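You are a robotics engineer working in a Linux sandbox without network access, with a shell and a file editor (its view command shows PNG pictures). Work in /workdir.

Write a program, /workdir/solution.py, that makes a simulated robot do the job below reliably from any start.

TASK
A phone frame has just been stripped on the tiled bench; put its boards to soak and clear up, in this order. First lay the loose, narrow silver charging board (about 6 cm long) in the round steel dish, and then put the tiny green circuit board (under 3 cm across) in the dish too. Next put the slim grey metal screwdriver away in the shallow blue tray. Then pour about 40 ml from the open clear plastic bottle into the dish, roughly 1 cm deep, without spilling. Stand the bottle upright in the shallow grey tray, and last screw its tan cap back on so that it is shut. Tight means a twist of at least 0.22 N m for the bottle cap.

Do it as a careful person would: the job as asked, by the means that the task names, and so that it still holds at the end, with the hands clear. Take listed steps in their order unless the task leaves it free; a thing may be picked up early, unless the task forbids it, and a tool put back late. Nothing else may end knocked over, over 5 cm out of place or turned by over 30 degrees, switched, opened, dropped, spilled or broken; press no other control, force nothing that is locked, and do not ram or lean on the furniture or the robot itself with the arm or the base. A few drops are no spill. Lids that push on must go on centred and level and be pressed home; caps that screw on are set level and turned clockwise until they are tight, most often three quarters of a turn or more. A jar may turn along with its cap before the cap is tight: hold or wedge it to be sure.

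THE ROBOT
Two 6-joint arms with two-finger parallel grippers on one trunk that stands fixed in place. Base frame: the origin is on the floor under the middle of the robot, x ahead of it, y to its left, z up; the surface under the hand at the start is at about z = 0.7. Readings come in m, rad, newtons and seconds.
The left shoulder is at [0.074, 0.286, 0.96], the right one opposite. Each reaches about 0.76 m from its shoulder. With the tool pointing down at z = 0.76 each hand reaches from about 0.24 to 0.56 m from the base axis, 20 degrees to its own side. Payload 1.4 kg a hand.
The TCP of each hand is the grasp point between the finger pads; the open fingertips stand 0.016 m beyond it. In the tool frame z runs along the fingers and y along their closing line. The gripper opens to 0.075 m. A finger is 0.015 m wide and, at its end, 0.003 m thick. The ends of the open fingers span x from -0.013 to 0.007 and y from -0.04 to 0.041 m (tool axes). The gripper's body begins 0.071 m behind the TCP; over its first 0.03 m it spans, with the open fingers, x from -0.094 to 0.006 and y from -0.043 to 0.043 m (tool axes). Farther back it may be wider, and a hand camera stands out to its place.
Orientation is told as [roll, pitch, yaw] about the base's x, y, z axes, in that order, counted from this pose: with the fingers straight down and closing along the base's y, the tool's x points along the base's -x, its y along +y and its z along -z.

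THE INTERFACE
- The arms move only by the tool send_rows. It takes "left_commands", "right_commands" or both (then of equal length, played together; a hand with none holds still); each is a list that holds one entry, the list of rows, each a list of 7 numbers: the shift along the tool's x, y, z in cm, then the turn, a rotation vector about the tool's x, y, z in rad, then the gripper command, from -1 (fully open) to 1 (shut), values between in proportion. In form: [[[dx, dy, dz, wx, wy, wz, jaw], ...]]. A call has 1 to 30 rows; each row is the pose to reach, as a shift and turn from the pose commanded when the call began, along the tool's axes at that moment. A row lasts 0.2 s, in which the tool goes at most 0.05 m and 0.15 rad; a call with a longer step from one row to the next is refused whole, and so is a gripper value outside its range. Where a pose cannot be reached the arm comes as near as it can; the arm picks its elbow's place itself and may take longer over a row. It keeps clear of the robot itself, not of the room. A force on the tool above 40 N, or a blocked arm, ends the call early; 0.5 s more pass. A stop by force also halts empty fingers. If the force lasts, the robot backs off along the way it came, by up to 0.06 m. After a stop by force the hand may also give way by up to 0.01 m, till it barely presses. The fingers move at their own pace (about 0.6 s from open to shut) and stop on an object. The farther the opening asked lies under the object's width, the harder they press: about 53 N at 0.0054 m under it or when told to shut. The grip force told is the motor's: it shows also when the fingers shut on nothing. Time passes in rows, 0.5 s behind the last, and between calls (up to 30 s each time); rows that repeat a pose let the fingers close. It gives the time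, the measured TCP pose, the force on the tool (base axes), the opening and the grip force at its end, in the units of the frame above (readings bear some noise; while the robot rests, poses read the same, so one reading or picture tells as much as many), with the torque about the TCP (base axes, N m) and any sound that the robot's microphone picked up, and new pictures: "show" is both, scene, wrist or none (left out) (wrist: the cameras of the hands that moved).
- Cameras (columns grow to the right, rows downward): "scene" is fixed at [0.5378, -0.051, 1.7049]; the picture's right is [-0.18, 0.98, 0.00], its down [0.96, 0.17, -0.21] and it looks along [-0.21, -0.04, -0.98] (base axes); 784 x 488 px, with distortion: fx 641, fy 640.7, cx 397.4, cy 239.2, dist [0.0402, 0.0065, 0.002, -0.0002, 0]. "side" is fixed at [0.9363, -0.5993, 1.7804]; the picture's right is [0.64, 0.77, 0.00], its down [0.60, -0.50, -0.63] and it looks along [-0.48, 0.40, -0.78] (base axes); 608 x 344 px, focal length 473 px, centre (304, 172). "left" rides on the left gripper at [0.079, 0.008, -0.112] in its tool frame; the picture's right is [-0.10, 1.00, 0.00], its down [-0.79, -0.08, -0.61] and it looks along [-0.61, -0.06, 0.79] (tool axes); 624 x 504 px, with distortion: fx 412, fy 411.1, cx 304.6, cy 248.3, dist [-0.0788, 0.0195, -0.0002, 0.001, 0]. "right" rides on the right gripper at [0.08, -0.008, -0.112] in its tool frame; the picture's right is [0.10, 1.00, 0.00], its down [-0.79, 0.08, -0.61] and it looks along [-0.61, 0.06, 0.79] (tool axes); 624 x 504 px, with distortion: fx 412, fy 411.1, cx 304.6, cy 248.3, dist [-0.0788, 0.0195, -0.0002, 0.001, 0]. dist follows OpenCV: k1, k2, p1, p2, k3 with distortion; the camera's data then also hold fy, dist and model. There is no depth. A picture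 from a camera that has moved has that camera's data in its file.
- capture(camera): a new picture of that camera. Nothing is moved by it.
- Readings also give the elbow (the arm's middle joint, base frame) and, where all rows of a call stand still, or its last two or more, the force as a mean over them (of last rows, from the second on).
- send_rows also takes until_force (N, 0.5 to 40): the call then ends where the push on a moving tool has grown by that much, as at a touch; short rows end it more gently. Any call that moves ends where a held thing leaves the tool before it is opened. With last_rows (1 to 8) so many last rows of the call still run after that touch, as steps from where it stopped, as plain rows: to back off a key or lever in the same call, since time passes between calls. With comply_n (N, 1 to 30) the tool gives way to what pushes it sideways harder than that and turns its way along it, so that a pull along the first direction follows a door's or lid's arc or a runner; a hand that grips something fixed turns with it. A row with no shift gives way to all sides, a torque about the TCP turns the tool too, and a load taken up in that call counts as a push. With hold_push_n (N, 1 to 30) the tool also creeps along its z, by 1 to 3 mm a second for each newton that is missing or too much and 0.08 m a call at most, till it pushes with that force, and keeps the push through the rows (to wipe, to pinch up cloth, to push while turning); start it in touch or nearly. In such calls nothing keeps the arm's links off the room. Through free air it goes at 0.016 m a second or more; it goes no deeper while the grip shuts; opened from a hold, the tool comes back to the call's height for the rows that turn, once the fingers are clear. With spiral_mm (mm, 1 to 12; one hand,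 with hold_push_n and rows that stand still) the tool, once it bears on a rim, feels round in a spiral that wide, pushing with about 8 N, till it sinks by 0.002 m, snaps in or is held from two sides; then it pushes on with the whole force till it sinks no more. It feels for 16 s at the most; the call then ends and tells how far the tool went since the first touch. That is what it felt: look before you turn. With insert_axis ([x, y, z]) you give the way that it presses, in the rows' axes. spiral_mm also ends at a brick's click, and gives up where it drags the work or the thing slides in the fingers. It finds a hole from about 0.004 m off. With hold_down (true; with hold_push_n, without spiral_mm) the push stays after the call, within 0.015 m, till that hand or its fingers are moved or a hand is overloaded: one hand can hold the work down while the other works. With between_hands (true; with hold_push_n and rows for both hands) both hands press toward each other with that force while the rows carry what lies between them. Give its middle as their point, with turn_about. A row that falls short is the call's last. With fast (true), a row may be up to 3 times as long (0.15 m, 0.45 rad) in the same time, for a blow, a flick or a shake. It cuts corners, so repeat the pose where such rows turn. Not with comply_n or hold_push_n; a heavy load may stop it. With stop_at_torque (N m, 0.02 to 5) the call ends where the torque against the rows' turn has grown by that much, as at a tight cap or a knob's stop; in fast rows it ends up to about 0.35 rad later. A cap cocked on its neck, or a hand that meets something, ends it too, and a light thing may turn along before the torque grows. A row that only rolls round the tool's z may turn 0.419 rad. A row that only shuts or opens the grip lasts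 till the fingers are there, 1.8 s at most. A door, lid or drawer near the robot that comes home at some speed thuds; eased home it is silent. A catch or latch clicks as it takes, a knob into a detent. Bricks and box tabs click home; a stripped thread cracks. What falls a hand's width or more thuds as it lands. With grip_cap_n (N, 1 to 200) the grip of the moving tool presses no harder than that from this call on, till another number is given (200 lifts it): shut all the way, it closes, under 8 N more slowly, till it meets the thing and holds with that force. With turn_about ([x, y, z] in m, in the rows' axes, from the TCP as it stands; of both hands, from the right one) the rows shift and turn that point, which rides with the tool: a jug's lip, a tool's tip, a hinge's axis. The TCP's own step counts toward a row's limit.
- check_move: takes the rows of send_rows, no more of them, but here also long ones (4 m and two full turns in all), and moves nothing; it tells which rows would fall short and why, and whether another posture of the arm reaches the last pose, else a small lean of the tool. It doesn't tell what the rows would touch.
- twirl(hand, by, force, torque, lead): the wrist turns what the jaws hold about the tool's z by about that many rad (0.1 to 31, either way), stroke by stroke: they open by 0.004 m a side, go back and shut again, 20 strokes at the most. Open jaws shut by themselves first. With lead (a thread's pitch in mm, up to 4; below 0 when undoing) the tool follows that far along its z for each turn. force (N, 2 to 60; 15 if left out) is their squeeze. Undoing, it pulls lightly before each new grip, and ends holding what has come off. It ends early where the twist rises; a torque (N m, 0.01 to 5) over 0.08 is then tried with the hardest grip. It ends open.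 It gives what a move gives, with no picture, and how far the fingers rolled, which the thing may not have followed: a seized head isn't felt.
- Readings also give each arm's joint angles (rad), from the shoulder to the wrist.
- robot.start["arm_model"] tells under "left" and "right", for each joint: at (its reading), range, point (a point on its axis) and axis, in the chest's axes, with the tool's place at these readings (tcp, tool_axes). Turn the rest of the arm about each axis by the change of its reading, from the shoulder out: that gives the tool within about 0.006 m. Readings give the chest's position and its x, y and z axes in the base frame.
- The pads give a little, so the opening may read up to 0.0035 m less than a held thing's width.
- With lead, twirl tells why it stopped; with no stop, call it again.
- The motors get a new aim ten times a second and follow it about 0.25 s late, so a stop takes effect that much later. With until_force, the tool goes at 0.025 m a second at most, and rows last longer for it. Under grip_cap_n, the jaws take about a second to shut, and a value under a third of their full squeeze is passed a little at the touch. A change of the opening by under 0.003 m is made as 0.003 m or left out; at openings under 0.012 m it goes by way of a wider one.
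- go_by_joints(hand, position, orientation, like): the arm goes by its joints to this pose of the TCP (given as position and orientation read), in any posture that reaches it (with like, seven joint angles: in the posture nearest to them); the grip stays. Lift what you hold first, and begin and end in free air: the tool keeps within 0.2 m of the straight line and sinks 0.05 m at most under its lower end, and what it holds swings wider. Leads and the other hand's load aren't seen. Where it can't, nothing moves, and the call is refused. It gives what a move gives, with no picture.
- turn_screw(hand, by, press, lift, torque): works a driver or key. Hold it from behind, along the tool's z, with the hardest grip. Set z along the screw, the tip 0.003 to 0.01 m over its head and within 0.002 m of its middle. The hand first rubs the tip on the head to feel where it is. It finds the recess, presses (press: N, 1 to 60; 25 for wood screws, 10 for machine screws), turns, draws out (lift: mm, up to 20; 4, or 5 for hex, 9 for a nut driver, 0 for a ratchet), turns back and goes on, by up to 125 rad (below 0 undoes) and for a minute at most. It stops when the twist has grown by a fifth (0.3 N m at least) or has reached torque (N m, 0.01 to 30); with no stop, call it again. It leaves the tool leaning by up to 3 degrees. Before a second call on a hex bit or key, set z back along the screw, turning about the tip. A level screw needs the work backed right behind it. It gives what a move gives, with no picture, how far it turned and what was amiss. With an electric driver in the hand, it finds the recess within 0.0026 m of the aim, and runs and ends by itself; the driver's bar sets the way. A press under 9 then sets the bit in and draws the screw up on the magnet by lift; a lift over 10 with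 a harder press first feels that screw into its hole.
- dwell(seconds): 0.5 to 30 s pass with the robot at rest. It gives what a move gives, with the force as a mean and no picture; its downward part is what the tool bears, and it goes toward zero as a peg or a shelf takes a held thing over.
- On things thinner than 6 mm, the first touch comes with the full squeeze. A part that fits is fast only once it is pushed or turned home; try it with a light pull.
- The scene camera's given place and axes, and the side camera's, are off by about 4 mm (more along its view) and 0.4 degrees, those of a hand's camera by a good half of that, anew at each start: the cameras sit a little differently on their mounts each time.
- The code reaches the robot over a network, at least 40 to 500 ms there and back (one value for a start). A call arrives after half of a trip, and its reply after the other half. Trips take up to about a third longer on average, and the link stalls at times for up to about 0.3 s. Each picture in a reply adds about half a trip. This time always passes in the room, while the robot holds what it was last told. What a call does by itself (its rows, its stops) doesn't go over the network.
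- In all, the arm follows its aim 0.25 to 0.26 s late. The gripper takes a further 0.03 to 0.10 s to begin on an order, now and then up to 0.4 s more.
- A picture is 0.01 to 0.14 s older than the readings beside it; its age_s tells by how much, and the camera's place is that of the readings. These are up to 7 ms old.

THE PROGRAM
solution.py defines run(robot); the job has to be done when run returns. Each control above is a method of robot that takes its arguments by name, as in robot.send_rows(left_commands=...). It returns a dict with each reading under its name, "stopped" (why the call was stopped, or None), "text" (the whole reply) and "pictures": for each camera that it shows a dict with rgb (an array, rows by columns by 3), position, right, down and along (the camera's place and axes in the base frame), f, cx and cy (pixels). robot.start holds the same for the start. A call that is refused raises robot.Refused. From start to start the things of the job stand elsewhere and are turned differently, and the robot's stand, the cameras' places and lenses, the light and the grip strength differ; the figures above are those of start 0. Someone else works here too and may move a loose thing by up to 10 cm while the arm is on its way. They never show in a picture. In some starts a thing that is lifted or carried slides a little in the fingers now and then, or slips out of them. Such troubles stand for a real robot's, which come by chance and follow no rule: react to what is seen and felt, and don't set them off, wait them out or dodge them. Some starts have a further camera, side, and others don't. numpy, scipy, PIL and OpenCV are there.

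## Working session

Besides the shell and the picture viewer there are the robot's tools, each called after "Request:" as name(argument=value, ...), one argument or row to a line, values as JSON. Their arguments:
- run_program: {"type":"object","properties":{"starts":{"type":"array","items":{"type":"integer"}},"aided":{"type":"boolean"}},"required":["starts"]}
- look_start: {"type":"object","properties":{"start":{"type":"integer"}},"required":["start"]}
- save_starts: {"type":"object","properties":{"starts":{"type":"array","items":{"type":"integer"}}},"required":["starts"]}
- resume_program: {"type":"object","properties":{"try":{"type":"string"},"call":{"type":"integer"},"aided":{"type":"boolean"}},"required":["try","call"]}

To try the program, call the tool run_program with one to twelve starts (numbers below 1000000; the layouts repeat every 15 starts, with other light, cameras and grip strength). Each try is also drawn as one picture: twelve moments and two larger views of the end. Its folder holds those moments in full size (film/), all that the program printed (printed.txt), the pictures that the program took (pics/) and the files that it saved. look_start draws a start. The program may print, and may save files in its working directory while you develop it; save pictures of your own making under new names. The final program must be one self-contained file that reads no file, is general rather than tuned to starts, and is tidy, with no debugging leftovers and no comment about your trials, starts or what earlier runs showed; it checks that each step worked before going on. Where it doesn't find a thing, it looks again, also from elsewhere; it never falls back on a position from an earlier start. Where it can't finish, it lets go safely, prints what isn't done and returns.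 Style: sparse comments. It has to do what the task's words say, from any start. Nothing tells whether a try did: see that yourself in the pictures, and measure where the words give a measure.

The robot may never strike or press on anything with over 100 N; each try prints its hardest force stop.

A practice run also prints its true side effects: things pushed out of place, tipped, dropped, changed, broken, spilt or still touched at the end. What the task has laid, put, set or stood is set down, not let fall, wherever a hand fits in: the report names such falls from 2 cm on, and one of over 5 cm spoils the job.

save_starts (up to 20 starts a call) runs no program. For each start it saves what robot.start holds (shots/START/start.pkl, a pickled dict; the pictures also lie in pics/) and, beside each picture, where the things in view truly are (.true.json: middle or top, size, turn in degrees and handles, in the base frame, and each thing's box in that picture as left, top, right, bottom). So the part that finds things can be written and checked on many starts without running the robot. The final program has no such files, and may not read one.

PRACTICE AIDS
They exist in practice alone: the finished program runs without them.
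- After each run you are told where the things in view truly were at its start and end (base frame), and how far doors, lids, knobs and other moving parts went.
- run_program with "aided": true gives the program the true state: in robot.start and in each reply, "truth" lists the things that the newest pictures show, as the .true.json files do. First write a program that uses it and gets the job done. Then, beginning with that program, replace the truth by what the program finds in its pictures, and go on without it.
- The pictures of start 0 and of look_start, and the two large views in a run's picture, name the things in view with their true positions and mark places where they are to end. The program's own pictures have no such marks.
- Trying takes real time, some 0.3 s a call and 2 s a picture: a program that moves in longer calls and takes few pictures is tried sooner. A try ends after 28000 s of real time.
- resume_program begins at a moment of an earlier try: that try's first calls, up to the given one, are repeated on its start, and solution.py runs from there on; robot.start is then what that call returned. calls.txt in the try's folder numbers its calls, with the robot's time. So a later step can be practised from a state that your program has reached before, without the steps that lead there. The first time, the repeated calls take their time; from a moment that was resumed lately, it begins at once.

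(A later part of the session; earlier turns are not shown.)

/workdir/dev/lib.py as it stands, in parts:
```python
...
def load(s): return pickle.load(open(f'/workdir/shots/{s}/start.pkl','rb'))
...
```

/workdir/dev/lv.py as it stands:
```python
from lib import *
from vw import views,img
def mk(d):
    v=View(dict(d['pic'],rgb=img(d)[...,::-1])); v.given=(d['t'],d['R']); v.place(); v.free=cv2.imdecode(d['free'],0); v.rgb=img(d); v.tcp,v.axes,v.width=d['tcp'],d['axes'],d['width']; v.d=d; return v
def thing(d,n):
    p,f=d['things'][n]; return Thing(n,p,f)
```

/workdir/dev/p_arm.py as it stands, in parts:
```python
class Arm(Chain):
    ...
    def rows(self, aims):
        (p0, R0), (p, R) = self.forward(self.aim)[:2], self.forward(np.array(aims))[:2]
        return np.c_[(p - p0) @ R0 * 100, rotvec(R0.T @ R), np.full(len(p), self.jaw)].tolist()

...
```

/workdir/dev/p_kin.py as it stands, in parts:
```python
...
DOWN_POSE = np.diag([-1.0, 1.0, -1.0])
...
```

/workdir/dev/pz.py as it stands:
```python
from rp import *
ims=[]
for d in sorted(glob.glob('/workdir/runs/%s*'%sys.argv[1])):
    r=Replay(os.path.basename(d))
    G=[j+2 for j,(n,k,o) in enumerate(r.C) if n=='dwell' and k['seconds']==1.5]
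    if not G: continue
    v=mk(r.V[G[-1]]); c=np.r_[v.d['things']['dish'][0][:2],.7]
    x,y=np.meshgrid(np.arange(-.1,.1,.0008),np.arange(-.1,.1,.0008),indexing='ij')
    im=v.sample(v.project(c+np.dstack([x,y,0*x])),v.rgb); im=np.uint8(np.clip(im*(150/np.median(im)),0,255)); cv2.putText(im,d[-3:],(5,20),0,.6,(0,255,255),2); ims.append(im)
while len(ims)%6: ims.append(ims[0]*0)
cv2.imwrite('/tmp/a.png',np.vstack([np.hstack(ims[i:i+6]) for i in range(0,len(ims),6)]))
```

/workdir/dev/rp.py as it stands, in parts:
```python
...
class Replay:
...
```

Request:
run_program(
  starts=[259,241,267,1006,1007,1009],
  aided=true,
)

```text
start 259: the program ran to its end; ended at 773 s after 317 calls; force stops 0; side effects: none; picture: runs/061_start259/film.png
truly, at the start (base frame, m): charging board middle [0.351, 0.145, 0.702], turned 121.0 degrees; dish top [0.449, 0.091, 0.704], turned 64.0 degrees; small circuit board middle [0.324, 0.197, 0.701], turned 99.0 degrees; steel alcohol dish middle [0.449, 0.091, 0.716], turned 64.0 degrees; grey precision screwdriver middle [0.38, 0.282, 0.704], turned 151.0 degrees; board tray top [0.52, 0.29, 0.702], turned -90.0 degrees; alcohol bottle middle [0.587, -0.184, 0.778], turned 6.0 degrees; scrap tray top [0.382, -0.128, 0.702], turned 18.0 degrees; bottle cap middle [0.34, 0.09, 0.711], turned -90.0 degrees; grey scrap tray middle [0.382, -0.128, 0.712], turned 18.0 degrees; blue board tray middle [0.52, 0.29, 0.712], turned -90.0 degrees; foil tape strip middle [0.584, 0.088, 0.702], turned -90.0 degrees; foil tape tail middle [0.604, 0.088, 0.702], turned to -0.2 degrees (shut 0.0, open 100.0); stripped phone frame middle [0.6, 0.05, 0.703], turned -90.0 degrees; foil tape tail middle [0.62, 0.088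, 0.702], turned to 0.2 degrees (shut 0.0, open 100.0)
truly, at the end (base frame, m): charging board middle [0.454, 0.093, 0.706], turned 141.0 degrees; dish top [0.45, 0.09, 0.704], turned 65.0 degrees; small circuit board middle [0.45, 0.097, 0.708], turned 81.0 degrees; steel alcohol dish middle [0.45, 0.09, 0.716], turned 65.0 degrees; grey precision screwdriver middle [0.513, 0.293, 0.706], turned 111.0 degrees; board tray top [0.52, 0.29, 0.702], turned -90.0 degrees; alcohol bottle middle [0.38, -0.131, 0.78], turned 48.0 degrees; scrap tray top [0.382, -0.128, 0.702], turned 17.0 degrees; bottle cap middle [0.38, -0.131, 0.85], turned -16.0 degrees; sponge middle [0.43, -0.658, 0.716]; empty red can middle [0.566, 0.504, 0.768], turned -132.0 degrees; blue phone cover middle [0.325, -0.745, 0.711], turned 0.0 degrees; blue donor phone middle [0.325, -0.745, 0.706], turned 0.0 degrees; blue board tray middle [0.52, 0.29, 0.712], turned -90.0 degrees; grey scrap tray middle [0.382, -0.128, 0.712], turned 17.0 degrees; donor phone screen middle [0.325, -0.745, 0.701], slid to 0.0001 (shut 0.0, open 0.001)
truly, parts that move: foil tape tail turns from 0 (shut) to 100 (open) degrees: -0.2 at the start, -0.2 to -0.2 on the way, -0.2 at the end; foil tape tail turns from 0 (shut) to 100 (open) degrees: 0.2 at the start, 0.2 to 0.2 on the way, 0.2 at the end; far board catch slides from 0 (shut) to 1 (open) mm: -0 at the start, -0 to -0 on the way, -0 at the end; near board catch slides from 0 (shut) to 1 (open) mm: -0 at the start, -0 to -0 on the way, -0 at the end; curved tweezers arm turns from 0 (shut) to 4 (open) degrees: -0 at the start, -0 to -0 on the way, -0 at the end; foil tape tail turns from 0 (shut) to 100 (open) degrees: -0.2 at the start, -0.2 to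 -0.2 on the way, -0.2 at the end; white box flap turns from -170 (shut) to 0 (open) degrees: 0 at the start, 0 to 0 on the way, 0 at the end; donor phone screen slides from 0 (shut) to 1 (open) mm: 0.1 at the start, 0.1 to 0.1 on the way, 0.1 at the end
Poured about 40 ml.

start 241: the program ran to its end; ended at 991 s after 407 calls; force stops 0; side effects: none; picture: runs/061_start241/film.png
truly, at the start (base frame, m): charging board middle [0.343, 0.184, 0.702], turned 65.0 degrees; dish top [0.42, 0.032, 0.704], turned -11.0 degrees; small circuit board middle [0.289, 0.127, 0.701], turned 68.0 degrees; steel alcohol dish middle [0.42, 0.032, 0.716], turned -11.0 degrees; grey precision screwdriver middle [0.245, 0.183, 0.704], turned -8.0 degrees; board tray top [0.47, 0.19, 0.702], turned -90.0 degrees; alcohol bottle middle [0.565, -0.203, 0.778], turned 98.0 degrees; scrap tray top [0.374, -0.211, 0.702], turned 143.0 degrees; grey scrap tray middle [0.374, -0.211, 0.712], turned 143.0 degrees; bottle cap middle [0.29, -0.01, 0.711], turned -90.0 degrees; blue board tray middle [0.47, 0.19, 0.712], turned -90.0 degrees; stripped phone frame middle [0.55, -0.05, 0.703], turned -90.0 degrees; foil tape strip middle [0.534, -0.012, 0.702], turned -90.0 degrees; empty red can middle [0.516, 0.404, 0.768], turned -132.0 degrees; foil tape tail middle [0.554, -0.012, 0.702], turned to -0.2 degrees (shut 0.0, open 100.0); foil tape tail middle [0.57, -0.012, 0.702], turned to 0.2 degrees (shut 0.0, open 100.0)
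truly, at the end (base frame, m): charging board middle [0.419, 0.032, 0.706], turned 40.0 degrees; dish top [0.42, 0.032, 0.704], turned -11.0 degrees; small circuit board middle [0.423, 0.037, 0.707], turned 65.0 degrees; steel alcohol dish middle [0.42, 0.032, 0.716], turned -11.0 degrees; grey precision screwdriver middle [0.466, 0.186, 0.706], turned 70.0 degrees; board tray top [0.471, 0.189, 0.702], turned -90.0 degrees; alcohol bottle middle [0.365, -0.217, 0.78], turned 141.0 degrees; scrap tray top [0.374, -0.211, 0.702], turned 143.0 degrees; bottle cap middle [0.365, -0.217, 0.85], turned 29.0 degrees; empty red can middle [0.516, 0.404, 0.768], turned -132.0 degrees; grey scrap tray middle [0.374, -0.211, 0.712], turned 143.0 degrees; narrow charger lead tip middle [0.543, -0.493, 0.703], turned 179.0 degrees; blue board tray middle [0.471, 0.189, 0.712], turned -90.0 degrees; sponge middle [0.38, -0.758, 0.716]
truly, parts that move: foil tape tail turns from 0 (shut) to 100 (open) degrees: -0.2 at the start, -0.2 to -0.2 on the way, -0.2 at the end; foil tape tail turns from 0 (shut) to 100 (open) degrees: 0.2 at the start, 0.2 to 0.2 on the way, 0.2 at the end; near board catch slides from 0 (shut) to 1 (open) mm: -0 at the start, -0 to -0 on the way, -0 at the end; far board catch slides from 0 (shut) to 1 (open) mm: -0 at the start, -0 to -0 on the way, -0 at the end; foil tape tail turns from 0 (shut) to 100 (open) degrees: -0.2 at the start, -0.2 to -0.2 on the way, -0.2 at the end
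Trying again: the chip is not between the fingers.
Trying again: the chip is not between the fingers.
Trying again: the chip is not between the fingers.
Trying again: the chip is not between the fingers.
Trying again: the chip is not between the fingers.
Trying again: the chip is not between the fingers.
Trying again: the chip is not between the fingers.
Trying again: the chip is not between the fingers.
Trying again: the chip is not between the fingers.
Trying again: the hands are too close together at the dish.
Poured about 39 ml.

start 267: the program ran to its end; ended at 673 s after 287 calls; force stops 0; side effects: none; picture: runs/061_start267/film.png
truly, at the start (base frame, m): charging board middle [0.257, 0.194, 0.702], turned -132.0 degrees; dish top [0.395, 0.003, 0.704], turned 136.0 degrees; small circuit board middle [0.213, 0.139, 0.701], turned -82.0 degrees; steel alcohol dish middle [0.395, 0.003, 0.716], turned 136.0 degrees; grey precision screwdriver middle [0.339, 0.331, 0.704], turned -127.0 degrees; board tray top [0.47, 0.19, 0.702], turned -90.0 degrees; alcohol bottle middle [0.495, -0.281, 0.778], turned -156.0 degrees; scrap tray top [0.305, -0.16, 0.702], turned -10.0 degrees; grey scrap tray middle [0.305, -0.16, 0.712], turned -10.0 degrees; bottle cap middle [0.29, -0.01, 0.711], turned -90.0 degrees; blue board tray middle [0.47, 0.19, 0.712], turned -90.0 degrees; foil tape strip middle [0.534, -0.012, 0.702], turned -90.0 degrees; stripped phone frame middle [0.55, -0.05, 0.703], turned -90.0 degrees; foil tape tail middle [0.554, -0.012, 0.702], turned to -0.2 degrees (shut 0.0, open 100.0); foil tape tail middle [0.57, -0.012, 0.702], turned to 0.2 degrees (shut 0.0, open 100.0); empty red can middle [0.516,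 0.404, 0.768], turned -132.0 degrees
truly, at the end (base frame, m): charging board middle [0.45, -0.028, 0.706], turned -140.0 degrees; dish top [0.45, -0.029, 0.704], turned 140.0 degrees; small circuit board middle [0.454, -0.04, 0.707], turned -72.0 degrees; steel alcohol dish middle [0.45, -0.029, 0.716], turned 140.0 degrees; grey precision screwdriver middle [0.466, 0.19, 0.706], turned -110.0 degrees; board tray top [0.47, 0.19, 0.702], turned -90.0 degrees; alcohol bottle middle [0.289, -0.166, 0.78], turned -94.0 degrees; scrap tray top [0.305, -0.16, 0.702], turned -10.0 degrees; bottle cap middle [0.289, -0.166, 0.85], turned 59.0 degrees; grey scrap tray middle [0.305, -0.16, 0.712], turned -10.0 degrees; narrow charger lead tip middle [0.543, -0.493, 0.703], turned 179.0 degrees; blue board tray middle [0.47, 0.19, 0.712], turned -90.0 degrees; sponge middle [0.38, -0.758, 0.716]
truly, parts that move: foil tape tail turns from 0 (shut) to 100 (open) degrees: -0.2 at the start, -0.2 to -0.2 on the way, -0.2 at the end; foil tape tail turns from 0 (shut) to 100 (open) degrees: 0.2 at the start, 0.2 to 0.2 on the way, 0.2 at the end; curved tweezers arm turns from 0 (shut) to 4 (open) degrees: -0 at the start, -0 to -0 on the way, -0 at the end; near board catch slides from 0 (shut) to 1 (open) mm: -0 at the start, -0 to -0 on the way, -0 at the end; pliers handle turns from 0 (shut) to 38 (open) degrees: 0 at the start, 0 to 0 on the way, 0 at the end; far board catch slides from 0 (shut) to 1 (open) mm: -0 at the start, -0 to -0 on the way, -0 at the end; foil tape tail turns from 0 (shut) to 100 (open) degrees: -0.2 at the start, -0.2 to -0.2 on the way, -0.2 at the end
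Poured about 39 ml.

start 1006: the program ran to its end; ended at 654 s after 272 calls; force stops 0; side effects: none; picture: runs/061_start1006/film.png
truly, at the start (base frame, m): charging board middle [0.343, 0.184, 0.702], turned 65.0 degrees; dish top [0.42, 0.032, 0.704], turned -11.0 degrees; small circuit board middle [0.289, 0.127, 0.701], turned 68.0 degrees; steel alcohol dish middle [0.42, 0.032, 0.716], turned -11.0 degrees; grey precision screwdriver middle [0.245, 0.183, 0.704], turned -8.0 degrees; board tray top [0.47, 0.19, 0.702], turned -90.0 degrees; alcohol bottle middle [0.565, -0.203, 0.778], turned 98.0 degrees; scrap tray top [0.374, -0.211, 0.702], turned 143.0 degrees; bottle cap middle [0.29, -0.01, 0.711], turned -90.0 degrees; blue board tray middle [0.47, 0.19, 0.712], turned -90.0 degrees; grey scrap tray middle [0.374, -0.211, 0.712], turned 143.0 degrees; foil tape strip middle [0.534, -0.012, 0.702], turned -90.0 degrees; empty red can middle [0.516, 0.404, 0.768], turned -132.0 degrees; foil tape tail middle [0.554, -0.012, 0.702], turned to -0.2 degrees (shut 0.0, open 100.0); foil tape tail middle [0.57, -0.012, 0.702], turned to 0.2 degrees (shut 0.0, open 100.0); stripped phone frame middle [0.55, -0.05, 0.703], turned -90.0 degrees
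truly, at the end (base frame, m): charging board middle [0.42, 0.037, 0.706], turned 39.0 degrees; dish top [0.422, 0.034, 0.704], turned -11.0 degrees; small circuit board middle [0.423, 0.037, 0.708], turned 70.0 degrees; steel alcohol dish middle [0.422, 0.034, 0.716], turned -11.0 degrees; grey precision screwdriver middle [0.465, 0.187, 0.706], turned 70.0 degrees; board tray top [0.472, 0.189, 0.702], turned -90.0 degrees; alcohol bottle middle [0.362, -0.21, 0.78], turned 158.0 degrees; scrap tray top [0.374, -0.211, 0.702], turned 143.0 degrees; bottle cap middle [0.362, -0.21, 0.85], turned 45.0 degrees; empty red can middle [0.516, 0.404, 0.768], turned -132.0 degrees; grey scrap tray middle [0.374, -0.211, 0.712], turned 143.0 degrees; narrow charger lead tip middle [0.543, -0.493, 0.703], turned 179.0 degrees; blue board tray middle [0.472, 0.189, 0.712], turned -90.0 degrees; sponge middle [0.38, -0.758, 0.716]
truly, parts that move: foil tape tail turns from 0 (shut) to 100 (open) degrees: -0.2 at the start, -0.2 to -0.2 on the way, -0.2 at the end; foil tape tail turns from 0 (shut) to 100 (open) degrees: 0.2 at the start, 0.2 to 0.2 on the way, 0.2 at the end; far board catch slides from 0 (shut) to 1 (open) mm: -0 at the start, -0 to -0 on the way, -0 at the end; near board catch slides from 0 (shut) to 1 (open) mm: -0 at the start, -0 to -0 on the way, -0 at the end; curved tweezers arm turns from 0 (shut) to 4 (open) degrees: -0 at the start, -0 to -0 on the way, -0 at the end; foil tape tail turns from 0 (shut) to 100 (open) degrees: -0.2 at the start, -0.2 to -0.2 on the way, -0.2 at the end
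Poured about 39 ml.

start 1007: the program ran to its end; ended at 707 s after 288 calls; force stops 0; side effects: none; picture: runs/061_start1007/film.png
truly, at the start (base frame, m): charging board middle [0.277, 0.058, 0.702], turned -78.0 degrees; dish top [0.441, -0.006, 0.704], turned 129.0 degrees; small circuit board middle [0.31, 0.193, 0.701], turned 140.0 degrees; steel alcohol dish middle [0.441, -0.006, 0.716], turned 129.0 degrees; grey precision screwdriver middle [0.35, 0.237, 0.704], turned -20.0 degrees; board tray top [0.52, 0.19, 0.702], turned -90.0 degrees; alcohol bottle middle [0.586, -0.181, 0.778], turned 163.0 degrees; scrap tray top [0.407, -0.229, 0.702], turned -73.0 degrees; bottle cap middle [0.34, -0.01, 0.711], turned -90.0 degrees; grey scrap tray middle [0.407, -0.229, 0.712], turned -73.0 degrees; blue board tray middle [0.52, 0.19, 0.712], turned -90.0 degrees; foil tape strip middle [0.584, -0.012, 0.702], turned -90.0 degrees; stripped phone frame middle [0.6, -0.05, 0.703], turned -90.0 degrees; foil tape tail middle [0.604, -0.012, 0.702], turned to -0.2 degrees (shut 0.0, open 100.0); empty red can middle [0.566, 0.404, 0.768], turned -132.0 degrees; foil tape tail middle [0.62, -0.012, 0.702], turned to 0.2 degrees (shut 0.0, open 100.0)
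truly, at the end (base frame, m): charging board middle [0.443, -0.006, 0.706], turned -139.0 degrees; dish top [0.441, -0.007, 0.704], turned 130.0 degrees; small circuit board middle [0.433, -0.011, 0.707], turned -131.0 degrees; steel alcohol dish middle [0.441, -0.007, 0.716], turned 130.0 degrees; grey precision screwdriver middle [0.522, 0.188, 0.706], turned -70.0 degrees; board tray top [0.52, 0.19, 0.702], turned -90.0 degrees; alcohol bottle middle [0.393, -0.233, 0.78], turned 134.0 degrees; scrap tray top [0.407, -0.229, 0.702], turned -73.0 degrees; bottle cap middle [0.393, -0.233, 0.85], turned -3.0 degrees; grey scrap tray middle [0.407, -0.229, 0.712], turned -73.0 degrees; empty red can middle [0.566, 0.404, 0.768], turned -132.0 degrees
truly, parts that move: foil tape tail turns from 0 (shut) to 100 (open) degrees: -0.2 at the start, -0.2 to -0.2 on the way, -0.2 at the end; foil tape tail turns from 0 (shut) to 100 (open) degrees: 0.2 at the start, 0.2 to 0.2 on the way, 0.2 at the end; far board catch slides from 0 (shut) to 1 (open) mm: -0 at the start, -0 to -0 on the way, -0 at the end; near board catch slides from 0 (shut) to 1 (open) mm: -0 at the start, -0 to -0 on the way, -0 at the end; curved tweezers arm turns from 0 (shut) to 4 (open) degrees: -0 at the start, -0 to -0 on the way, -0 at the end; pliers handle turns from 0 (shut) to 38 (open) degrees: 0 at the start, 0 to 0 on the way, 0 at the end; foil tape tail turns from 0 (shut) to 100 (open) degrees: -0.2 at the start, -0.2 to -0.2 on the way, -0.2 at the end
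Trying again: the left arm was stopped: stopped in row 6 (left hand): the held thing left the tool; the commanded pose is now the measured one.
Trying again: the chip is not between the fingers.
Poured about 39 ml.

start 1009: the program ran to its end; ended at 707 s after 303 calls; force stops 0; side effects: none; picture: runs/061_start1009/film.png
truly, at the start (base frame, m): charging board middle [0.351, 0.145, 0.702], turned 121.0 degrees; dish top [0.449, 0.091, 0.704], turned 64.0 degrees; small circuit board middle [0.324, 0.197, 0.701], turned 99.0 degrees; steel alcohol dish middle [0.449, 0.091, 0.716], turned 64.0 degrees; grey precision screwdriver middle [0.38, 0.282, 0.704], turned 151.0 degrees; board tray top [0.52, 0.29, 0.702], turned -90.0 degrees; alcohol bottle middle [0.587, -0.184, 0.778], turned 6.0 degrees; scrap tray top [0.382, -0.128, 0.702], turned 18.0 degrees; bottle cap middle [0.34, 0.09, 0.711], turned -90.0 degrees; grey scrap tray middle [0.382, -0.128, 0.712], turned 18.0 degrees; blue board tray middle [0.52, 0.29, 0.712], turned -90.0 degrees; foil tape strip middle [0.584, 0.088, 0.702], turned -90.0 degrees; foil tape tail middle [0.604, 0.088, 0.702], turned to -0.2 degrees (shut 0.0, open 100.0); foil tape tail middle [0.62, 0.088, 0.702], turned to 0.2 degrees (shut 0.0, open 100.0); stripped phone frame middle [0.6, 0.05, 0.703], turned -90.0 degrees; empty red can middle [0.566, 0.504, 0.768], turned -132.0 degrees
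truly, at the end (base frame, m): charging board middle [0.449, 0.092, 0.706], turned 140.0 degrees; dish top [0.449, 0.091, 0.704], turned 64.0 degrees; small circuit board middle [0.453, 0.105, 0.708], turned 78.0 degrees; steel alcohol dish middle [0.449, 0.091, 0.716], turned 64.0 degrees; grey precision screwdriver middle [0.519, 0.295, 0.706], turned 110.0 degrees; board tray top [0.523, 0.291, 0.702], turned -90.0 degrees; alcohol bottle middle [0.37, -0.136, 0.78], turned 65.0 degrees; scrap tray top [0.382, -0.128, 0.702], turned 17.0 degrees; bottle cap middle [0.37, -0.136, 0.85], turned -10.0 degrees; sponge middle [0.43, -0.658, 0.716]; empty red can middle [0.566, 0.504, 0.768], turned -132.0 degrees; blue phone cover middle [0.325, -0.745, 0.711], turned 0.0 degrees; blue donor phone middle [0.325, -0.745, 0.706], turned 0.0 degrees; blue board tray middle [0.523, 0.291, 0.712], turned -90.0 degrees; donor phone screen middle [0.325, -0.745, 0.701], slid to 0.0001 (shut 0.0, open 0.001); grey scrap tray middle [0.382, -0.128, 0.712], turned 17.0 degrees
truly, parts that move: foil tape tail turns from 0 (shut) to 100 (open) degrees: -0.2 at the start, -0.2 to -0.2 on the way, -0.2 at the end; foil tape tail turns from 0 (shut) to 100 (open) degrees: 0.2 at the start, 0.2 to 0.2 on the way, 0.2 at the end; far board catch slides from 0 (shut) to 1 (open) mm: -0 at the start, -0 to -0 on the way, -0 at the end; near board catch slides from 0 (shut) to 1 (open) mm: -0 at the start, -0 to -0 on the way, -0 at the end; foil tape tail turns from 0 (shut) to 100 (open) degrees: -0.2 at the start, -0.2 to -0.2 on the way, -0.2 at the end; donor phone screen slides from 0 (shut) to 1 (open) mm: 0.1 at the start, 0.1 to 0.1 on the way, 0.1 at the end
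Poured about 40 ml.
Trying again: the cap does not go over the neck.
```

```bash
cd /workdir/dev; export OMP_NUM_THREADS=1; cat nt.sh; grep -h "chip" ../runs/061_start241/notes.txt | cut -c1-170 | head -50; for d in ../runs/061*; do echo $d; grep -E "SLID|depth|>>>|stood" $d/notes.txt | grep -v chip| cut -c1-120 | awk '{printf "%s; ", $0} END {print ""}' | sed 's/depth [-0-9.]* //g'; done; python pz.py 061
```

```text
#!/bin/bash
for d in /workdir/runs/$1*; do echo == $(basename $d); cut -c1-${W:-170} $d/notes.txt | grep -v "MISSING'\]" | grep -v "depth 0.0" | sed 's/; the commanded pose.*//; s/send_rows stopped in//' | awk '{k=$0; sub(/^\[[^]]*\]/,"",k); if (k ~ /HELPED|survey/ && seen[k]++) next; print}' | grep -Ev "${X:-zzzz}"; done
[60 171s] look left chip err [-1.   0.6] 1.0
[66 181s] >>> Trying again: the chip is not between the fingers.
[72 205s] look left chip err [-0.2  0.7] 0.0
[78 214s] >>> Trying again: the chip is not between the fingers.
[84 238s] look left chip err [-0.3  0.3] -0.0
[89 247s] >>> Trying again: the chip is not between the fingers.
[95 271s] look left chip err [-0.4  1. ] 0.0
[100 279s] >>> Trying again: the chip is not between the fingers.
[106 303s] look left chip err [-0.4  0.8] 0.0
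[111 311s] >>> Trying again: the chip is not between the fingers.
[117 335s] look left chip err [-0.3  0.8] 0.0
[123 345s] >>> Trying again: the chip is not between the fingers.
[129 369s] look left chip err [-0.5  0.8] 0.0
[136 379s] >>> Trying again: the chip is not between the fingers.
[142 403s] look left chip err [-0.4  1.1] 0.0
[147 411s] >>> Trying again: the chip is not between the fingers.
[153 435s] look left chip err [-1.   0.3] 0.0
[160 445s] >>> Trying again: the chip is not between the fingers.
[166 467s] look left chip err [-0.8  0.3] 0.0
[172 478s] picked chip w 0.0218 lean -0.0
[174 481s] held chip [5. 5. 1.] tilt 4 vs 0
[180 493s] survey ['chip MISSING']
[180 493s] lies chip True mm2 1383 seen False [('chip', [0.423, 0.037, 0.707], 12, 66.0)]
../runs/061_start1006
[125 336s] tilt 90.0 ml 0; [131 352s] tilt 92.0 ml 0; [132 352s] SLID [-5. -0. 70.] 60.0; [138 369s] tilt 92.0 ml 0; [144 385s] tilt 94.0 ml 0; [150 401s] tilt 96.0 ml 0; [156 417s] tilt 98.0 ml 0; [162 433s] tilt 100.3 ml 0; [168 449s] tilt 103.0 ml 0; [174 465s] tilt 106.8 ml 28; [176 468s] tilt 106.8 ml 27; [182 484s] tilt 110.0 ml 39; [184 486s] tilt 110.0 ml 39; [185 488s] >>> Poured about 39 ml.; [190 503s] SLID [-1. -0. 71.] 56.0; [190 503s] stood [('bottle', [0.37, -0.219, 0.816], 3, 138.0), ('grey tray', [0.374, -0.211, 0.712], 0, 143.0)]; [202 520s] stood [('bottle', [0.371, -0.213, 0.78], 0, 149.0), ('grey tray', [0.374, -0.211, 0.712], 0, 143.0)]; 
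../runs/061_start1007
[68 192s] >>> Trying again: the left arm was stopped: stopped in row 6 (left hand): the held thing left the tool; the co; [132 363s] SLID [-7. -0. 73.] 59.0; [146 397s] tilt 90.0 ml 0; [152 413s] tilt 92.0 ml 0; [158 429s] tilt 94.0 ml 0; [164 445s] tilt 96.0 ml 0; [170 461s] tilt 98.0 ml 0; [176 477s] tilt 100.3 ml 0; [182 494s] tilt 103.0 ml 0; [188 510s] tilt 106.8 ml 29; [190 512s] tilt 106.8 ml 31; [196 528s] tilt 109.1 ml 39; [198 530s] tilt 109.1 ml 39; [199 533s] >>> Poured about 39 ml.; [213 561s] stood [('bottle', [0.405, -0.229, 0.78], 0, 133.0), ('grey tray', [0.407, -0.229, 0.712], 0, -73.0)]; 
../runs/061_start1009
[114 301s] SLID [-3.  0. 71.] 61.0; [128 334s] tilt 90.0 ml 0; [134 350s] tilt 92.0 ml 0; [140 366s] tilt 94.0 ml 0; [141 366s] SLID [-3.  0. 71.] 56.0; [147 383s] tilt 94.0 ml 0; [153 399s] tilt 96.0 ml 0; [159 415s] tilt 98.0 ml 0; [165 432s] tilt 100.3 ml 0; [171 448s] tilt 103.0 ml 13; [173 450s] tilt 103.0 ml 14; [179 466s] tilt 106.8 ml 31; [181 468s] tilt 106.8 ml 31; [187 484s] tilt 109.0 ml 36; [189 487s] tilt 109.0 ml 35; [195 503s] tilt 110.4 ml 39; [197 505s] tilt 110.4 ml 40; [198 507s] >>> Poured about 40 ml.; [202 517s] SLID [-3.  0. 61.] 55.0; [202 517s] stood [('bottle', [0.38, -0.129, 0.826], 1, 65.0), ('grey tray', [0.382, -0.128, 0.712], 0, 18.0)]; [214 533s] stood [('bottle', [0.38, -0.129, 0.78], 0, 62.0), ('grey tray', [0.382, -0.128, 0.712], 0, 18.0)]; [237 587s] >>> Trying again: the cap does not go over the neck.; 
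../runs/061_start241
[221 584s] >>> Trying again: the hands are too close together at the dish.; [236 614s] tilt 90.0 ml 3; [242 630s] tilt 92.0 ml 0; [248 646s] tilt 94.0 ml 0; [249 646s] SLID [ 3. -0. 67.] 56.0; [255 662s] tilt 94.0 ml 0; [261 678s] tilt 96.0 ml 0; [262 678s] SLID [-0. -0. 69.] 58.0; [268 695s] tilt 96.0 ml 0; [274 711s] tilt 98.0 ml 0; [280 726s] tilt 100.3 ml 0; [281 726s] SLID [ 6. -0. 67.] 56.0; [287 743s] tilt 100.6 ml 7; [289 746s] tilt 100.6 ml 7; [295 761s] tilt 103.5 ml 7; [301 777s] tilt 107.5 ml 28; [303 779s] tilt 107.5 ml 28; [309 795s] tilt 110.8 ml 37; [311 797s] tilt 110.8 ml 38; [317 813s] tilt 111.5 ml 37; [323 829s] tilt 112.7 ml 39; [324 831s] >>> Poured about 39 ml.; [338 860s] stood [('bottle', [0.376, -0.21, 0.78], 0, 144.0), ('grey tray', [0.374, -0.211, 0.712], 0, 143.0)]; 
../runs/061_start259
[115 312s] SLID [-4. -0. 72.] 61.0; [128 338s] tilt 90.0 ml 0; [134 354s] tilt 92.0 ml 0; [135 354s] SLID [-4. -0. 72.] 57.0; [141 371s] tilt 92.0 ml 0; [147 387s] tilt 94.0 ml 0; [153 402s] tilt 96.0 ml 0; [159 418s] tilt 98.0 ml 0; [160 418s] SLID [-6. -0. 68.] 53.0; [166 435s] tilt 98.0 ml 0; [172 451s] tilt 100.3 ml 0; [178 467s] tilt 103.0 ml 0; [184 483s] tilt 106.8 ml 19; [186 485s] tilt 106.8 ml 22; [187 485s] SLID [-3. -0. 60.] 53.0; [193 502s] tilt 108.4 ml 33; [195 504s] tilt 108.4 ml 33; [201 520s] tilt 110.5 ml 36; [203 522s] tilt 110.5 ml 36; [209 538s] tilt 111.8 ml 39; [211 541s] tilt 111.8 ml 40; [212 543s] >>> Poured about 40 ml.; [223 586s] SLID [-4. -0. 56.] 56.0; [223 586s] stood [('bottle', [0.381, -0.128, 0.821], 3, 65.0), ('grey tray', [0.382, -0.128, 0.712], 0, 18.0)]; [242 634s] stood [('bottle', [0.378, -0.129, 0.78], 0, 52.0), ('grey tray', [0.382, -0.128, 0.712], 0, 18.0)]; 
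../runs/061_start267
[126 342s] SLID [-5.  0. 72.] 59.0; [140 378s] tilt 90.0 ml 0; [146 393s] tilt 92.0 ml 0; [152 409s] tilt 94.0 ml 0; [158 425s] tilt 96.0 ml 0; [164 440s] tilt 98.0 ml 0; [170 456s] tilt 100.3 ml 0; [176 471s] tilt 103.0 ml 0; [182 487s] tilt 106.8 ml 0; [183 487s] SLID [-5.  0. 73.] 53.0; [189 504s] tilt 109.5 ml 39; [191 506s] tilt 109.5 ml 39; [192 508s] >>> Poured about 39 ml.; [206 534s] stood [('bottle', [0.3, -0.163, 0.78], 0, -87.0), ('grey tray', [0.305, -0.16, 0.712], 0, -10.0)]; 
```

View /tmp/a.png

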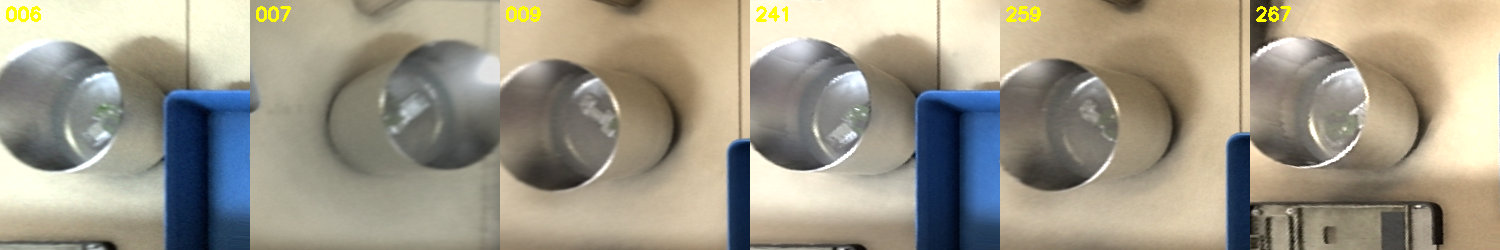

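```bash
cd /workdir/dev; for s in 267 259 241 1006 1009; do echo == $s; grep -E "SLID|held bottle" ../runs/061_start$s/notes.txt | sed 's/held bottle//; s/ [0-9]*s\]/]/' | awk '{printf "%s; ", $0} END {print ""}'; done; cat t32.py | head -20; Q=1 python t32.py 061_start241 58 90 2>&1 | cut -c1-200
```

```text
== 267
[126]  [ 9.  1. -1.] tilt 1 vs 1; [126] SLID [-5.  0. 72.] 59.0; [129]  [ 6. -2.  3.] tilt 58 vs 59; [135]  [ 6. -2.  3.] tilt 58 vs 59; [141]  [ 6. -2.  3.] tilt 59 vs 60; [147]  [ 6. -2.  3.] tilt 58 vs 60; [153]  [ 5. -3.  3.] tilt 58 vs 60; [159]  [ 6. -2.  4.] tilt 58 vs 60; [165]  [ 6. -2.  2.] tilt 55 vs 60; [171]  [ 6. -2.  2.] tilt 55 vs 60; [177]  [ 6. -2.  3.] tilt 55 vs 60; [183]  [ 6. -2.  2.] tilt 52 vs 60; [183] SLID [-5.  0. 73.] 53.0; [197]  [ 3. -2. -0.] tilt 1 vs 1; 
== 259
[112]  [ 6.  8. -2.] tilt 2 vs 1; [115]  [ 2.  5. -3.] tilt 61 vs 60; [115] SLID [-4. -0. 72.] 61.0; [117]  [1. 4. 1.] tilt 57 vs 60; [123]  [1. 4. 2.] tilt 57 vs 60; [129]  [1. 4. 2.] tilt 57 vs 59; [135]  [1. 3. 2.] tilt 55 vs 60; [135] SLID [-4. -0. 72.] 57.0; [142]  [2. 3. 1.] tilt 59 vs 60; [148]  [1. 4. 1.] tilt 59 vs 60; [154]  [2. 3. 1.] tilt 57 vs 60; [160]  [-1.  8.  2.] tilt 54 vs 60; [160] SLID [-6. -0. 68.] 53.0; [167]  [2. 4. 0.] tilt 58 vs 60; [173]  [1. 4. 1.] tilt 58 vs 60; [179]  [1. 4. 2.] tilt 56 vs 60; [187]  [-2.  7.  5.] tilt 59 vs 60; [187] SLID [-3. -0. 60.] 53.0; [196]  [ 2.  4. -1.] tilt 59 vs 60; [204]  [ 2.  4. -1.] tilt 59 vs 60; [223]  [3. 7. 3.] tilt 3 vs 1; [223] SLID [-4. -0. 56.] 56.0; [233]  [ 4.  6. -2.] tilt 2 vs 1; 
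== 241
[215]  [ 4.  2. -1.] tilt 2 vs 2; [218]  [ 2. -1. -1.] tilt 59 vs 60; [225]  [ 1. -1. -2.] tilt 59 vs 60; [231]  [ 1. -1. -2.] tilt 59 vs 60; [237]  [ 1. -1. -2.] tilt 59 vs 60; [243]  [ 1. -1. -2.] tilt 59 vs 60; [249]  [ 1.  0. -1.] tilt 59 vs 60; [249] SLID [ 3. -0. 67.] 56.0; [256]  [ 0. -0. -5.] tilt 61 vs 60; [262]  [ 0. -0. -5.] tilt 61 vs 60; [262] SLID [-0. -0. 69.] 58.0; [269]  [-1. -0. -1.] tilt 59 vs 60; [275]  [-0. -0. -1.] tilt 59 vs 60; [281]  [-1.  1.  2.] tilt 59 vs 60; [281] SLID [ 6. -0. 67.] 56.0; [290]  [ 0.  1. -4.] tilt 59 vs 60; [296]  [ 1. -1. -4.] tilt 58 vs 60; [304]  [ 1. -1. -3.] tilt 58 vs 60; [312]  [ 1.  0. -3.] tilt 59 vs 60; [318]  [ 1. -1. -4.] tilt 58 vs 60; [329]  [ 4.  1. -2.] tilt 1 vs 1; 
== 1006
[111]  [ 7.  1. -0.] tilt 1 vs 1; [114]  [ 3. -3. -3.] tilt 60 vs 60; [120]  [ 3. -2. -3.] tilt 60 vs 60; [126]  [ 4. -3. -4.] tilt 60 vs 60; [132]  [ 4. -2. -4.] tilt 59 vs 59; [132] SLID [-5. -0. 70.] 60.0; [139]  [ 2. -1.  0.] tilt 58 vs 60; [145]  [ 1. -1. -0.] tilt 57 vs 59; [151]  [ 1. -2.  1.] tilt 58 vs 60; [157]  [ 1. -1.  1.] tilt 56 vs 60; [163]  [ 0. -1.  1.] tilt 56 vs 60; [169]  [ 1. -1.  2.] tilt 56 vs 60; [177]  [ 0. -1.  1.] tilt 56 vs 60; [190]  [ 1. -8. -2.] tilt 3 vs 0; [190] SLID [-1. -0. 71.] 56.0; [193]  [ 4. -4. -1.] tilt 1 vs 1; 
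== 1009
[114]  [ 4.  6. -1.] tilt 2 vs 1; [114] SLID [-3.  0. 71.] 61.0; [117]  [1. 4. 2.] tilt 58 vs 60; [123]  [1. 4. 2.] tilt 58 vs 60; [129]  [1. 4. 1.] tilt 58 vs 60; [135]  [1. 4. 1.] tilt 58 vs 60; [141]  [1. 3. 0.] tilt 55 vs 60; [141] SLID [-3.  0. 71.] 56.0; [148]  [1. 3. 1.] tilt 60 vs 60; [154]  [1. 3. 1.] tilt 59 vs 60; [160]  [1. 3. 1.] tilt 59 vs 60; [166]  [1. 4. 0.] tilt 59 vs 60; [174]  [1. 3. 1.] tilt 59 vs 60; [182]  [1. 3. 1.] tilt 59 vs 60; [190]  [-1.  6.  2.] tilt 60 vs 60; [202]  [2. 3. 9.] tilt 1 vs 1; [202] SLID [-3.  0. 61.] 55.0; [205]  [ 2.  4. -1.] tilt 1 vs 0; 
from lib import *
import glob
d=glob.glob('/workdir/runs/%s*'%sys.argv[1])[0]; C=pickle.load(open(d+'/calls.pkl','rb')); key=sys.argv[4] if sys.argv[4:] else 'bottle'
for i,(n,k,o) in list(enumerate(C,1))[int(sys.argv[2])-1:int(sys.argv[3])]:
    if n=='send_rows':
        h='left' if 'left_commands' in k else 'right'
        print(i,h[0],len(k[h+'_commands'][0]),o[h+'_position'],'yaw %.0f'%deg(o[h+'_orientation'][2]),'F',o[h+'_contact_force'],'M',o[h+'_moment'][2],'w',o[h+'_grip_width'],o[h+'_grasp_force'],np.round(o[h+'_joint angles'],2)[[0,1,3,4,5,6]] if os.environ.get('Q') else '',(o['stopped'] or '')[-90:-40])
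    else: print(i,n,[(t['name'][-6:],t['centre'],t['yaw']) for t in o.get('truth',[]) if key in t['name'] and 'centre' in t])
58 capture [('bottle', [0.565, -0.203, 0.778], 98.0)]
59 l 23 [0.294, 0.1409, 0.7662] yaw -122 F [0.4, 1.7, 2.0] M 0.03 w 0.0429 0.0 [ 0.76  0.43  2.26  0.46  1.6  -1.35] 
60 capture [('bottle', [0.565, -0.203, 0.778], 98.0), ('le cap', [0.29, -0.01, 0.711], -90.0)]
61 l 5 [0.2882, 0.1412, 0.7246] yaw -116 F [-0.8, 2.5, 2.1] M -0.06 w 0.0429 0.1 [ 0.77  0.58  2.26  0.32  1.59 -1.25] 
62 l 2 [0.2929, 0.1407, 0.7234] yaw -115 F [-3.1, 1.4, 2.8] M -0.03 w 0.0429 0.0 [ 0.76  0.59  2.25  0.31  1.59 -1.24] 
63 l 2 [0.2925, 0.1432, 0.7229] yaw -115 F [2.6, -2.9, -3.8] M 0.02 w 0.0429 0.1 [ 0.76  0.59  2.26  0.31  1.59 -1.24] 
64 l 6 [0.289, 0.1432, 0.7165] yaw -115 F [-2.2, 3.4, 6.3] M -0.04 w 0.0429 0.0 [ 0.77  0.61  2.27  0.28  1.6  -1.24] 
65 l 5 [0.2893, 0.1431, 0.7165] yaw -115 F [-2.9, 3.1, 11.0] M 0.0 w 0.0426 0.2 [ 0.76  0.62  2.26  0.3   1.6  -1.24] 
66 l 5 [0.292, 0.1404, 0.7161] yaw -115 F [-3.2, 1.8, 10.0] M -0.04 w 0.0178 0.0 [ 0.77  0.62  2.25  0.29  1.59 -1.25] 
67 l 3 [0.2877, 0.1435, 0.7166] yaw -115 F [-1.7, 1.6, 11.0] M -0.03 w 0.0297 0.1 [ 0.77  0.62  2.25  0.31  1.59 -1.25] 
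68 l 7 [0.2901, 0.1426, 0.7592] yaw -116 F [-0.3, -0.5, -2.9] M -0.04 w 0.03 0.0 [ 0.76  0.48  2.23  0.47  1.59 -1.26] 
69 l 23 [0.2171, 0.4254, 0.9635] yaw 3 F [0.9, -1.0, -1.5] M 0.0 w 0.03 0.1 [-0.55 -0.11  2.    1.27  1.59 -0.49] 
70 capture [('bottle', [0.565, -0.203, 0.778], 98.0)]
71 l 22 [0.3076, 0.1754, 0.7692] yaw -109 F [-1.6, 0.3, 1.5] M 0.07 w 0.0429 0.1 [ 0.64  0.42  2.27  0.47  1.6  -1.27] 
72 capture [('bottle', [0.565, -0.203, 0.778], 98.0), ('le cap', [0.29, -0.01, 0.711], -90.0)]
73 l 5 [0.3103, 0.1751, 0.723] yaw -101 F [-4.1, 2.0, 3.3] M -0.02 w 0.0429 0.1 [ 0.62  0.59  2.25  0.31  1.59 -1.15] 
74 l 2 [0.3045, 0.1755, 0.7229] yaw -102 F [3.0, -1.3, -4.0] M -0.03 w 0.0429 0.1 [ 0.63  0.59  2.26  0.31  1.59 -1.14] 
75 l 2 [0.3062, 0.1765, 0.7239] yaw -101 F [0.0, -1.0, -2.2] M 0.02 w 0.0429 0.0 [ 0.62  0.59  2.26  0.32  1.59 -1.14] 
76 l 6 [0.3093, 0.1742, 0.7187] yaw -101 F [1.6, -1.7, 4.2] M 0.06 w 0.0429 0.7 [ 0.62  0.61  2.25  0.29  1.59 -1.14] 
77 l 5 [0.3088, 0.1748, 0.718] yaw -101 F [0.2, -0.7, 12.0] M 0.02 w 0.0429 0.1 [ 0.62  0.61  2.25  0.29  1.59 -1.14] 
78 l 5 [0.2999, 0.1783, 0.7175] yaw -101 F [-1.2, -0.2, 13.6] M 0.04 w 0.0191 0.5 [ 0.62  0.61  2.26  0.32  1.58 -1.14] 
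79 l 3 [0.3048, 0.1772, 0.7177] yaw -101 F [-1.5, -0.9, 12.1] M 0.02 w 0.031 0.8 [ 0.62  0.61  2.26  0.3   1.59 -1.14] 
80 l 7 [0.3056, 0.1796, 0.7581] yaw -101 F [-0.8, -0.2, -3.3] M -0.01 w 0.031 0.0 [ 0.61  0.47  2.24  0.46  1.59 -1.15] 
81 l 20 [0.2149, 0.4276, 0.9648] yaw 3 F [0.3, -0.3, -1.9] M -0.01 w 0.031 0.1 [-0.56 -0.11  2.    1.28  1.6  -0.51] 
82 capture [('bottle', [0.565, -0.203, 0.778], 98.0)]
83 l 20 [0.3096, 0.1732, 0.7677] yaw -101 F [0.7, 0.6, 0.8] M 0.0 w 0.0429 0.0 [ 0.62  0.44  2.23  0.48  1.59 -1.14] 
84 capture [('bottle', [0.565, -0.203, 0.778], 98.0), ('le cap', [0.29, -0.01, 0.711], -90.0)]
85 l 5 [0.3075, 0.1754, 0.7249] yaw -104 F [-0.4, 1.1, 1.4] M 0.03 w 0.0429 0.0 [ 0.63  0.58  2.26  0.32  1.6  -1.19] 
86 l 2 [0.3094, 0.1769, 0.7228] yaw -104 F [-0.2, -0.1, 1.3] M 0.03 w 0.0429 0.0 [ 0.62  0.59  2.26  0.31  1.59 -1.19] 
87 l 6 [0.3097, 0.1749, 0.7186] yaw -104 F [-0.3, 2.1, 6.3] M -0.01 w 0.0429 0.0 [ 0.63  0.61  2.26  0.28  1.6  -1.19] 
88 l 5 [0.31, 0.1757, 0.7177] yaw -104 F [-1.6, 0.7, 12.9] M 0.03 w 0.0429 0.0 [ 0.62  0.61  2.26  0.29  1.6  -1.19] 
89 l 5 [0.3017, 0.1788, 0.7175] yaw -104 F [-2.3, -0.3, 13.3] M 0.03 w 0.0191 0.2 [ 0.63  0.61  2.26  0.32  1.59 -1.18] 
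90 l 3 [0.3062, 0.1775, 0.7174] yaw -104 F [-2.3, -0.1, 13.3] M 0.02 w 0.031 0.1 [ 0.62  0.61  2.26  0.3   1.6  -1.18] 
```

```bash
cd /workdir/dev; cat > t87.py <<'EOF'
from lib import *
import glob
for d in sorted(glob.glob('/workdir/runs/0[456]*')):
    if not os.path.exists(d+'/calls.pkl') or d[-13:-10]<'045' and 0: continue
    try: C=pickle.load(open(d+'/calls.pkl','rb'))
    except Exception: continue
    out=[]
    for i,(n,k,o) in enumerate(C):
        if n!='send_rows': continue
        h='left' if 'left_commands' in k else 'right'; rows=k[h+'_commands'][0]
        if abs(rows[0][6]-(1-2*.0185/.075))<1e-6 and len(rows)==5 and 'grip_cap_n' in k:
            b=C[i-1][2]; R=Rotation.from_euler('xyz',b[h+'_orientation']).as_matrix()@DOWN_POSE
            s=(np.array(o[h+'_position'])-b[h+'_position'])@R*1e3; ok=o[h+'_grasp_force']>6 and abs(o[h+'_grip_width']-.0235)<.0035
            out.append('%s%s y%+.0f F%.0f w%.0f'%(h[0],'OK' if ok else '--',s[1],b[h+'_contact_force'][2],o[h+'_grip_width']*1e3))
    if out: print(os.path.basename(d),' | '.join(out))
EOF
python t87.py | tail -75
```

```text
Traceback (most recent call last):
  File "/workdir/dev/t87.py", line 12, in <module>
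    b=C[i-1][2]; R=Rotation.from_euler('xyz',b[h+'_orientation']).as_matrix()@DOWN_POSE
                                             ~^^^^^^^^^^^^^^^^^^
KeyError: 'left_orientation'
```

```bash
cd /workdir/dev; sed -i "s/b=C\[i-1\]\[2\];/b=[c[2] for c in C[:i] if h+'_orientation' in c[2]][-1];/" t87.py; python t87.py | tail -70
```

```text
041_start217 lOK y+1 F6 w22 | lOK y-1 F8 w22 | l-- y-1 F8 w19 | lOK y+0 F11 w22 | l-- y-1 F8 w19 | lOK y+0 F10 w22 | lOK y-1 F9 w22
041_start219 lOK y+0 F6 w22 | lOK y+0 F6 w22 | lOK y+0 F7 w22 | lOK y+1 F6 w22 | lOK y-0 F7 w22 | l-- y+3 F6 w18
044_start210 lOK y+0 F11 w22 | rOK y+0 F6 w22
044_start212 lOK y+0 F8 w22
044_start217 lOK y+0 F6 w22
047_start228 lOK y-1 F9 w22
047_start229 lOK y-1 F8 w22
047_start230 rOK y+4 F7 w22
047_start236 lOK y-0 F5 w22
047_start237 rOK y+1 F5 w22
048_start231 lOK y-1 F6 w22
048_start234 lOK y-0 F6 w22
048_start235 lOK y-0 F9 w22
048_start238 rOK y+5 F6 w22
048_start239 lOK y+0 F6 w22
052_start242 lOK y-0 F5 w22
052_start248 l-- y+2 F9 w20 | lOK y+1 F9 w22
052_start250 l-- y-1 F11 w19 | lOK y+1 F13 w22
052_start251 lOK y+2 F7 w22
055_start240 lOK y-2 F6 w22 | rOK y+0 F5 w22
055_start241 lOK y+1 F10 w22
055_start243 lOK y-4 F10 w22
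055_start245 rOK y+1 F5 w22 | r-- y-0 F7 w19 | lOK y+0 F12 w22
055_start246 l-- y+0 F8 w19 | lOK y-2 F8 w22
055_start278 lOK y+0 F9 w22
056_start247 l-- y-0 F7 w19 | lOK y-0 F11 w22
056_start249 lOK y-2 F8 w22
056_start252 rOK y+0 F8 w22
056_start253 rOK y+3 F7 w22
056_start254 l-- y-1 F5 w18 | lOK y-0 F6 w22 | l-- y-0 F6 w19 | l-- y-0 F6 w18 | lOK y+2 F6 w22
056_start259 lOK y-2 F9 w22
057_start247 l-- y-0 F10 w19 | lOK y-5 F8 w22
057_start257 l-- y-0 F12 w20 | lOK y-2 F9 w22
057_start262 l-- y+0 F8 w20 | lOK y-1 F6 w22
057_start266 lOK y-0 F5 w22 | lOK y+3 F5 w22
058_start247 lOK y-0 F8 w22
058_start263 lOK y-2 F9 w22
058_start267 rOK y+0 F6 w22
058_start272 lOK y-0 F12 w22
060_start1006 lOK y+6 F10 w22
060_start1007 lOK y-1 F7 w22
060_start1009 lOK y+0 F9 w22
060_start241 lOK y+5 F10 w22
060_start259 l-- y-0 F11 w19 | lOK y-0 F11 w22
061_start1006 lOK y+2 F9 w22
061_start1007 lOK y+0 F6 w22 | l-- y+1 F6 w19 | lOK y-1 F6 w22
061_start1009 lOK y+4 F11 w22
061_start241 l-- y+4 F11 w18 | l-- y-9 F12 w19 | l-- y-9 F13 w19 | l-- y-11 F14 w18 | l-- y-8 F9 w18 | l-- y-10 F12 w18 | l-- y-10 F12 w19 | l-- y-10 F14 w19 | l-- y-9 F13 w19 | lOK y+0 F8 w22
061_start259 lOK y+0 F11 w22
061_start267 rOK y+0 F8 w22
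```

```bash
cd /workdir/dev; cat pv.py; cat > t88.py <<'EOF'
from rp import *
r=Replay('061_start241'); ims=[]
for n in (60,72,84,106,153,166):
    v=r.V[n]; im=cv2.imdecode(v['png'],1); t=v['truth']['small circuit board']; print(n,t['centre'],t['yaw'],t['tilt'],t['at'])
    ims.append(im[80:400,100:520])
cv2.imwrite('/tmp/a.png',np.vstack([np.hstack(ims[:3]),np.hstack(ims[3:])]))
EOF
python t88.py
```

```text
import sys,glob,cv2,numpy as np
d=glob.glob('/workdir/runs/%s*'%sys.argv[1])[0]; ims=[]
for a in sys.argv[2:]:
    for f in sorted(glob.glob(d+'/pics/%s*.png'%a))[:1]:
        im=cv2.imread(f); im=cv2.resize(im,(520,int(520*im.shape[0]/im.shape[1]))); c=np.zeros((420,520,3),np.uint8); c[:im.shape[0]]=im[:420]; cv2.putText(c,f.split('/')[-1],(5,20),0,.6,(0,255,255),2); ims.append(c)
while len(ims)%3: ims.append(ims[0]*0)
cv2.imwrite('/tmp/a.png',np.vstack([np.hstack(ims[i:i+3]) for i in range(0,len(ims),3)]))
60 [0.289, 0.127, 0.701] 68.0 0 60
72 [0.308, 0.16, 0.701] 82.0 0 72
84 [0.309, 0.161, 0.701] 80.0 0 84
106 [0.305, 0.162, 0.701] 77.0 0 106
153 [0.303, 0.164, 0.701] 77.0 0 153
166 [0.303, 0.164, 0.701] 77.0 0 166
```

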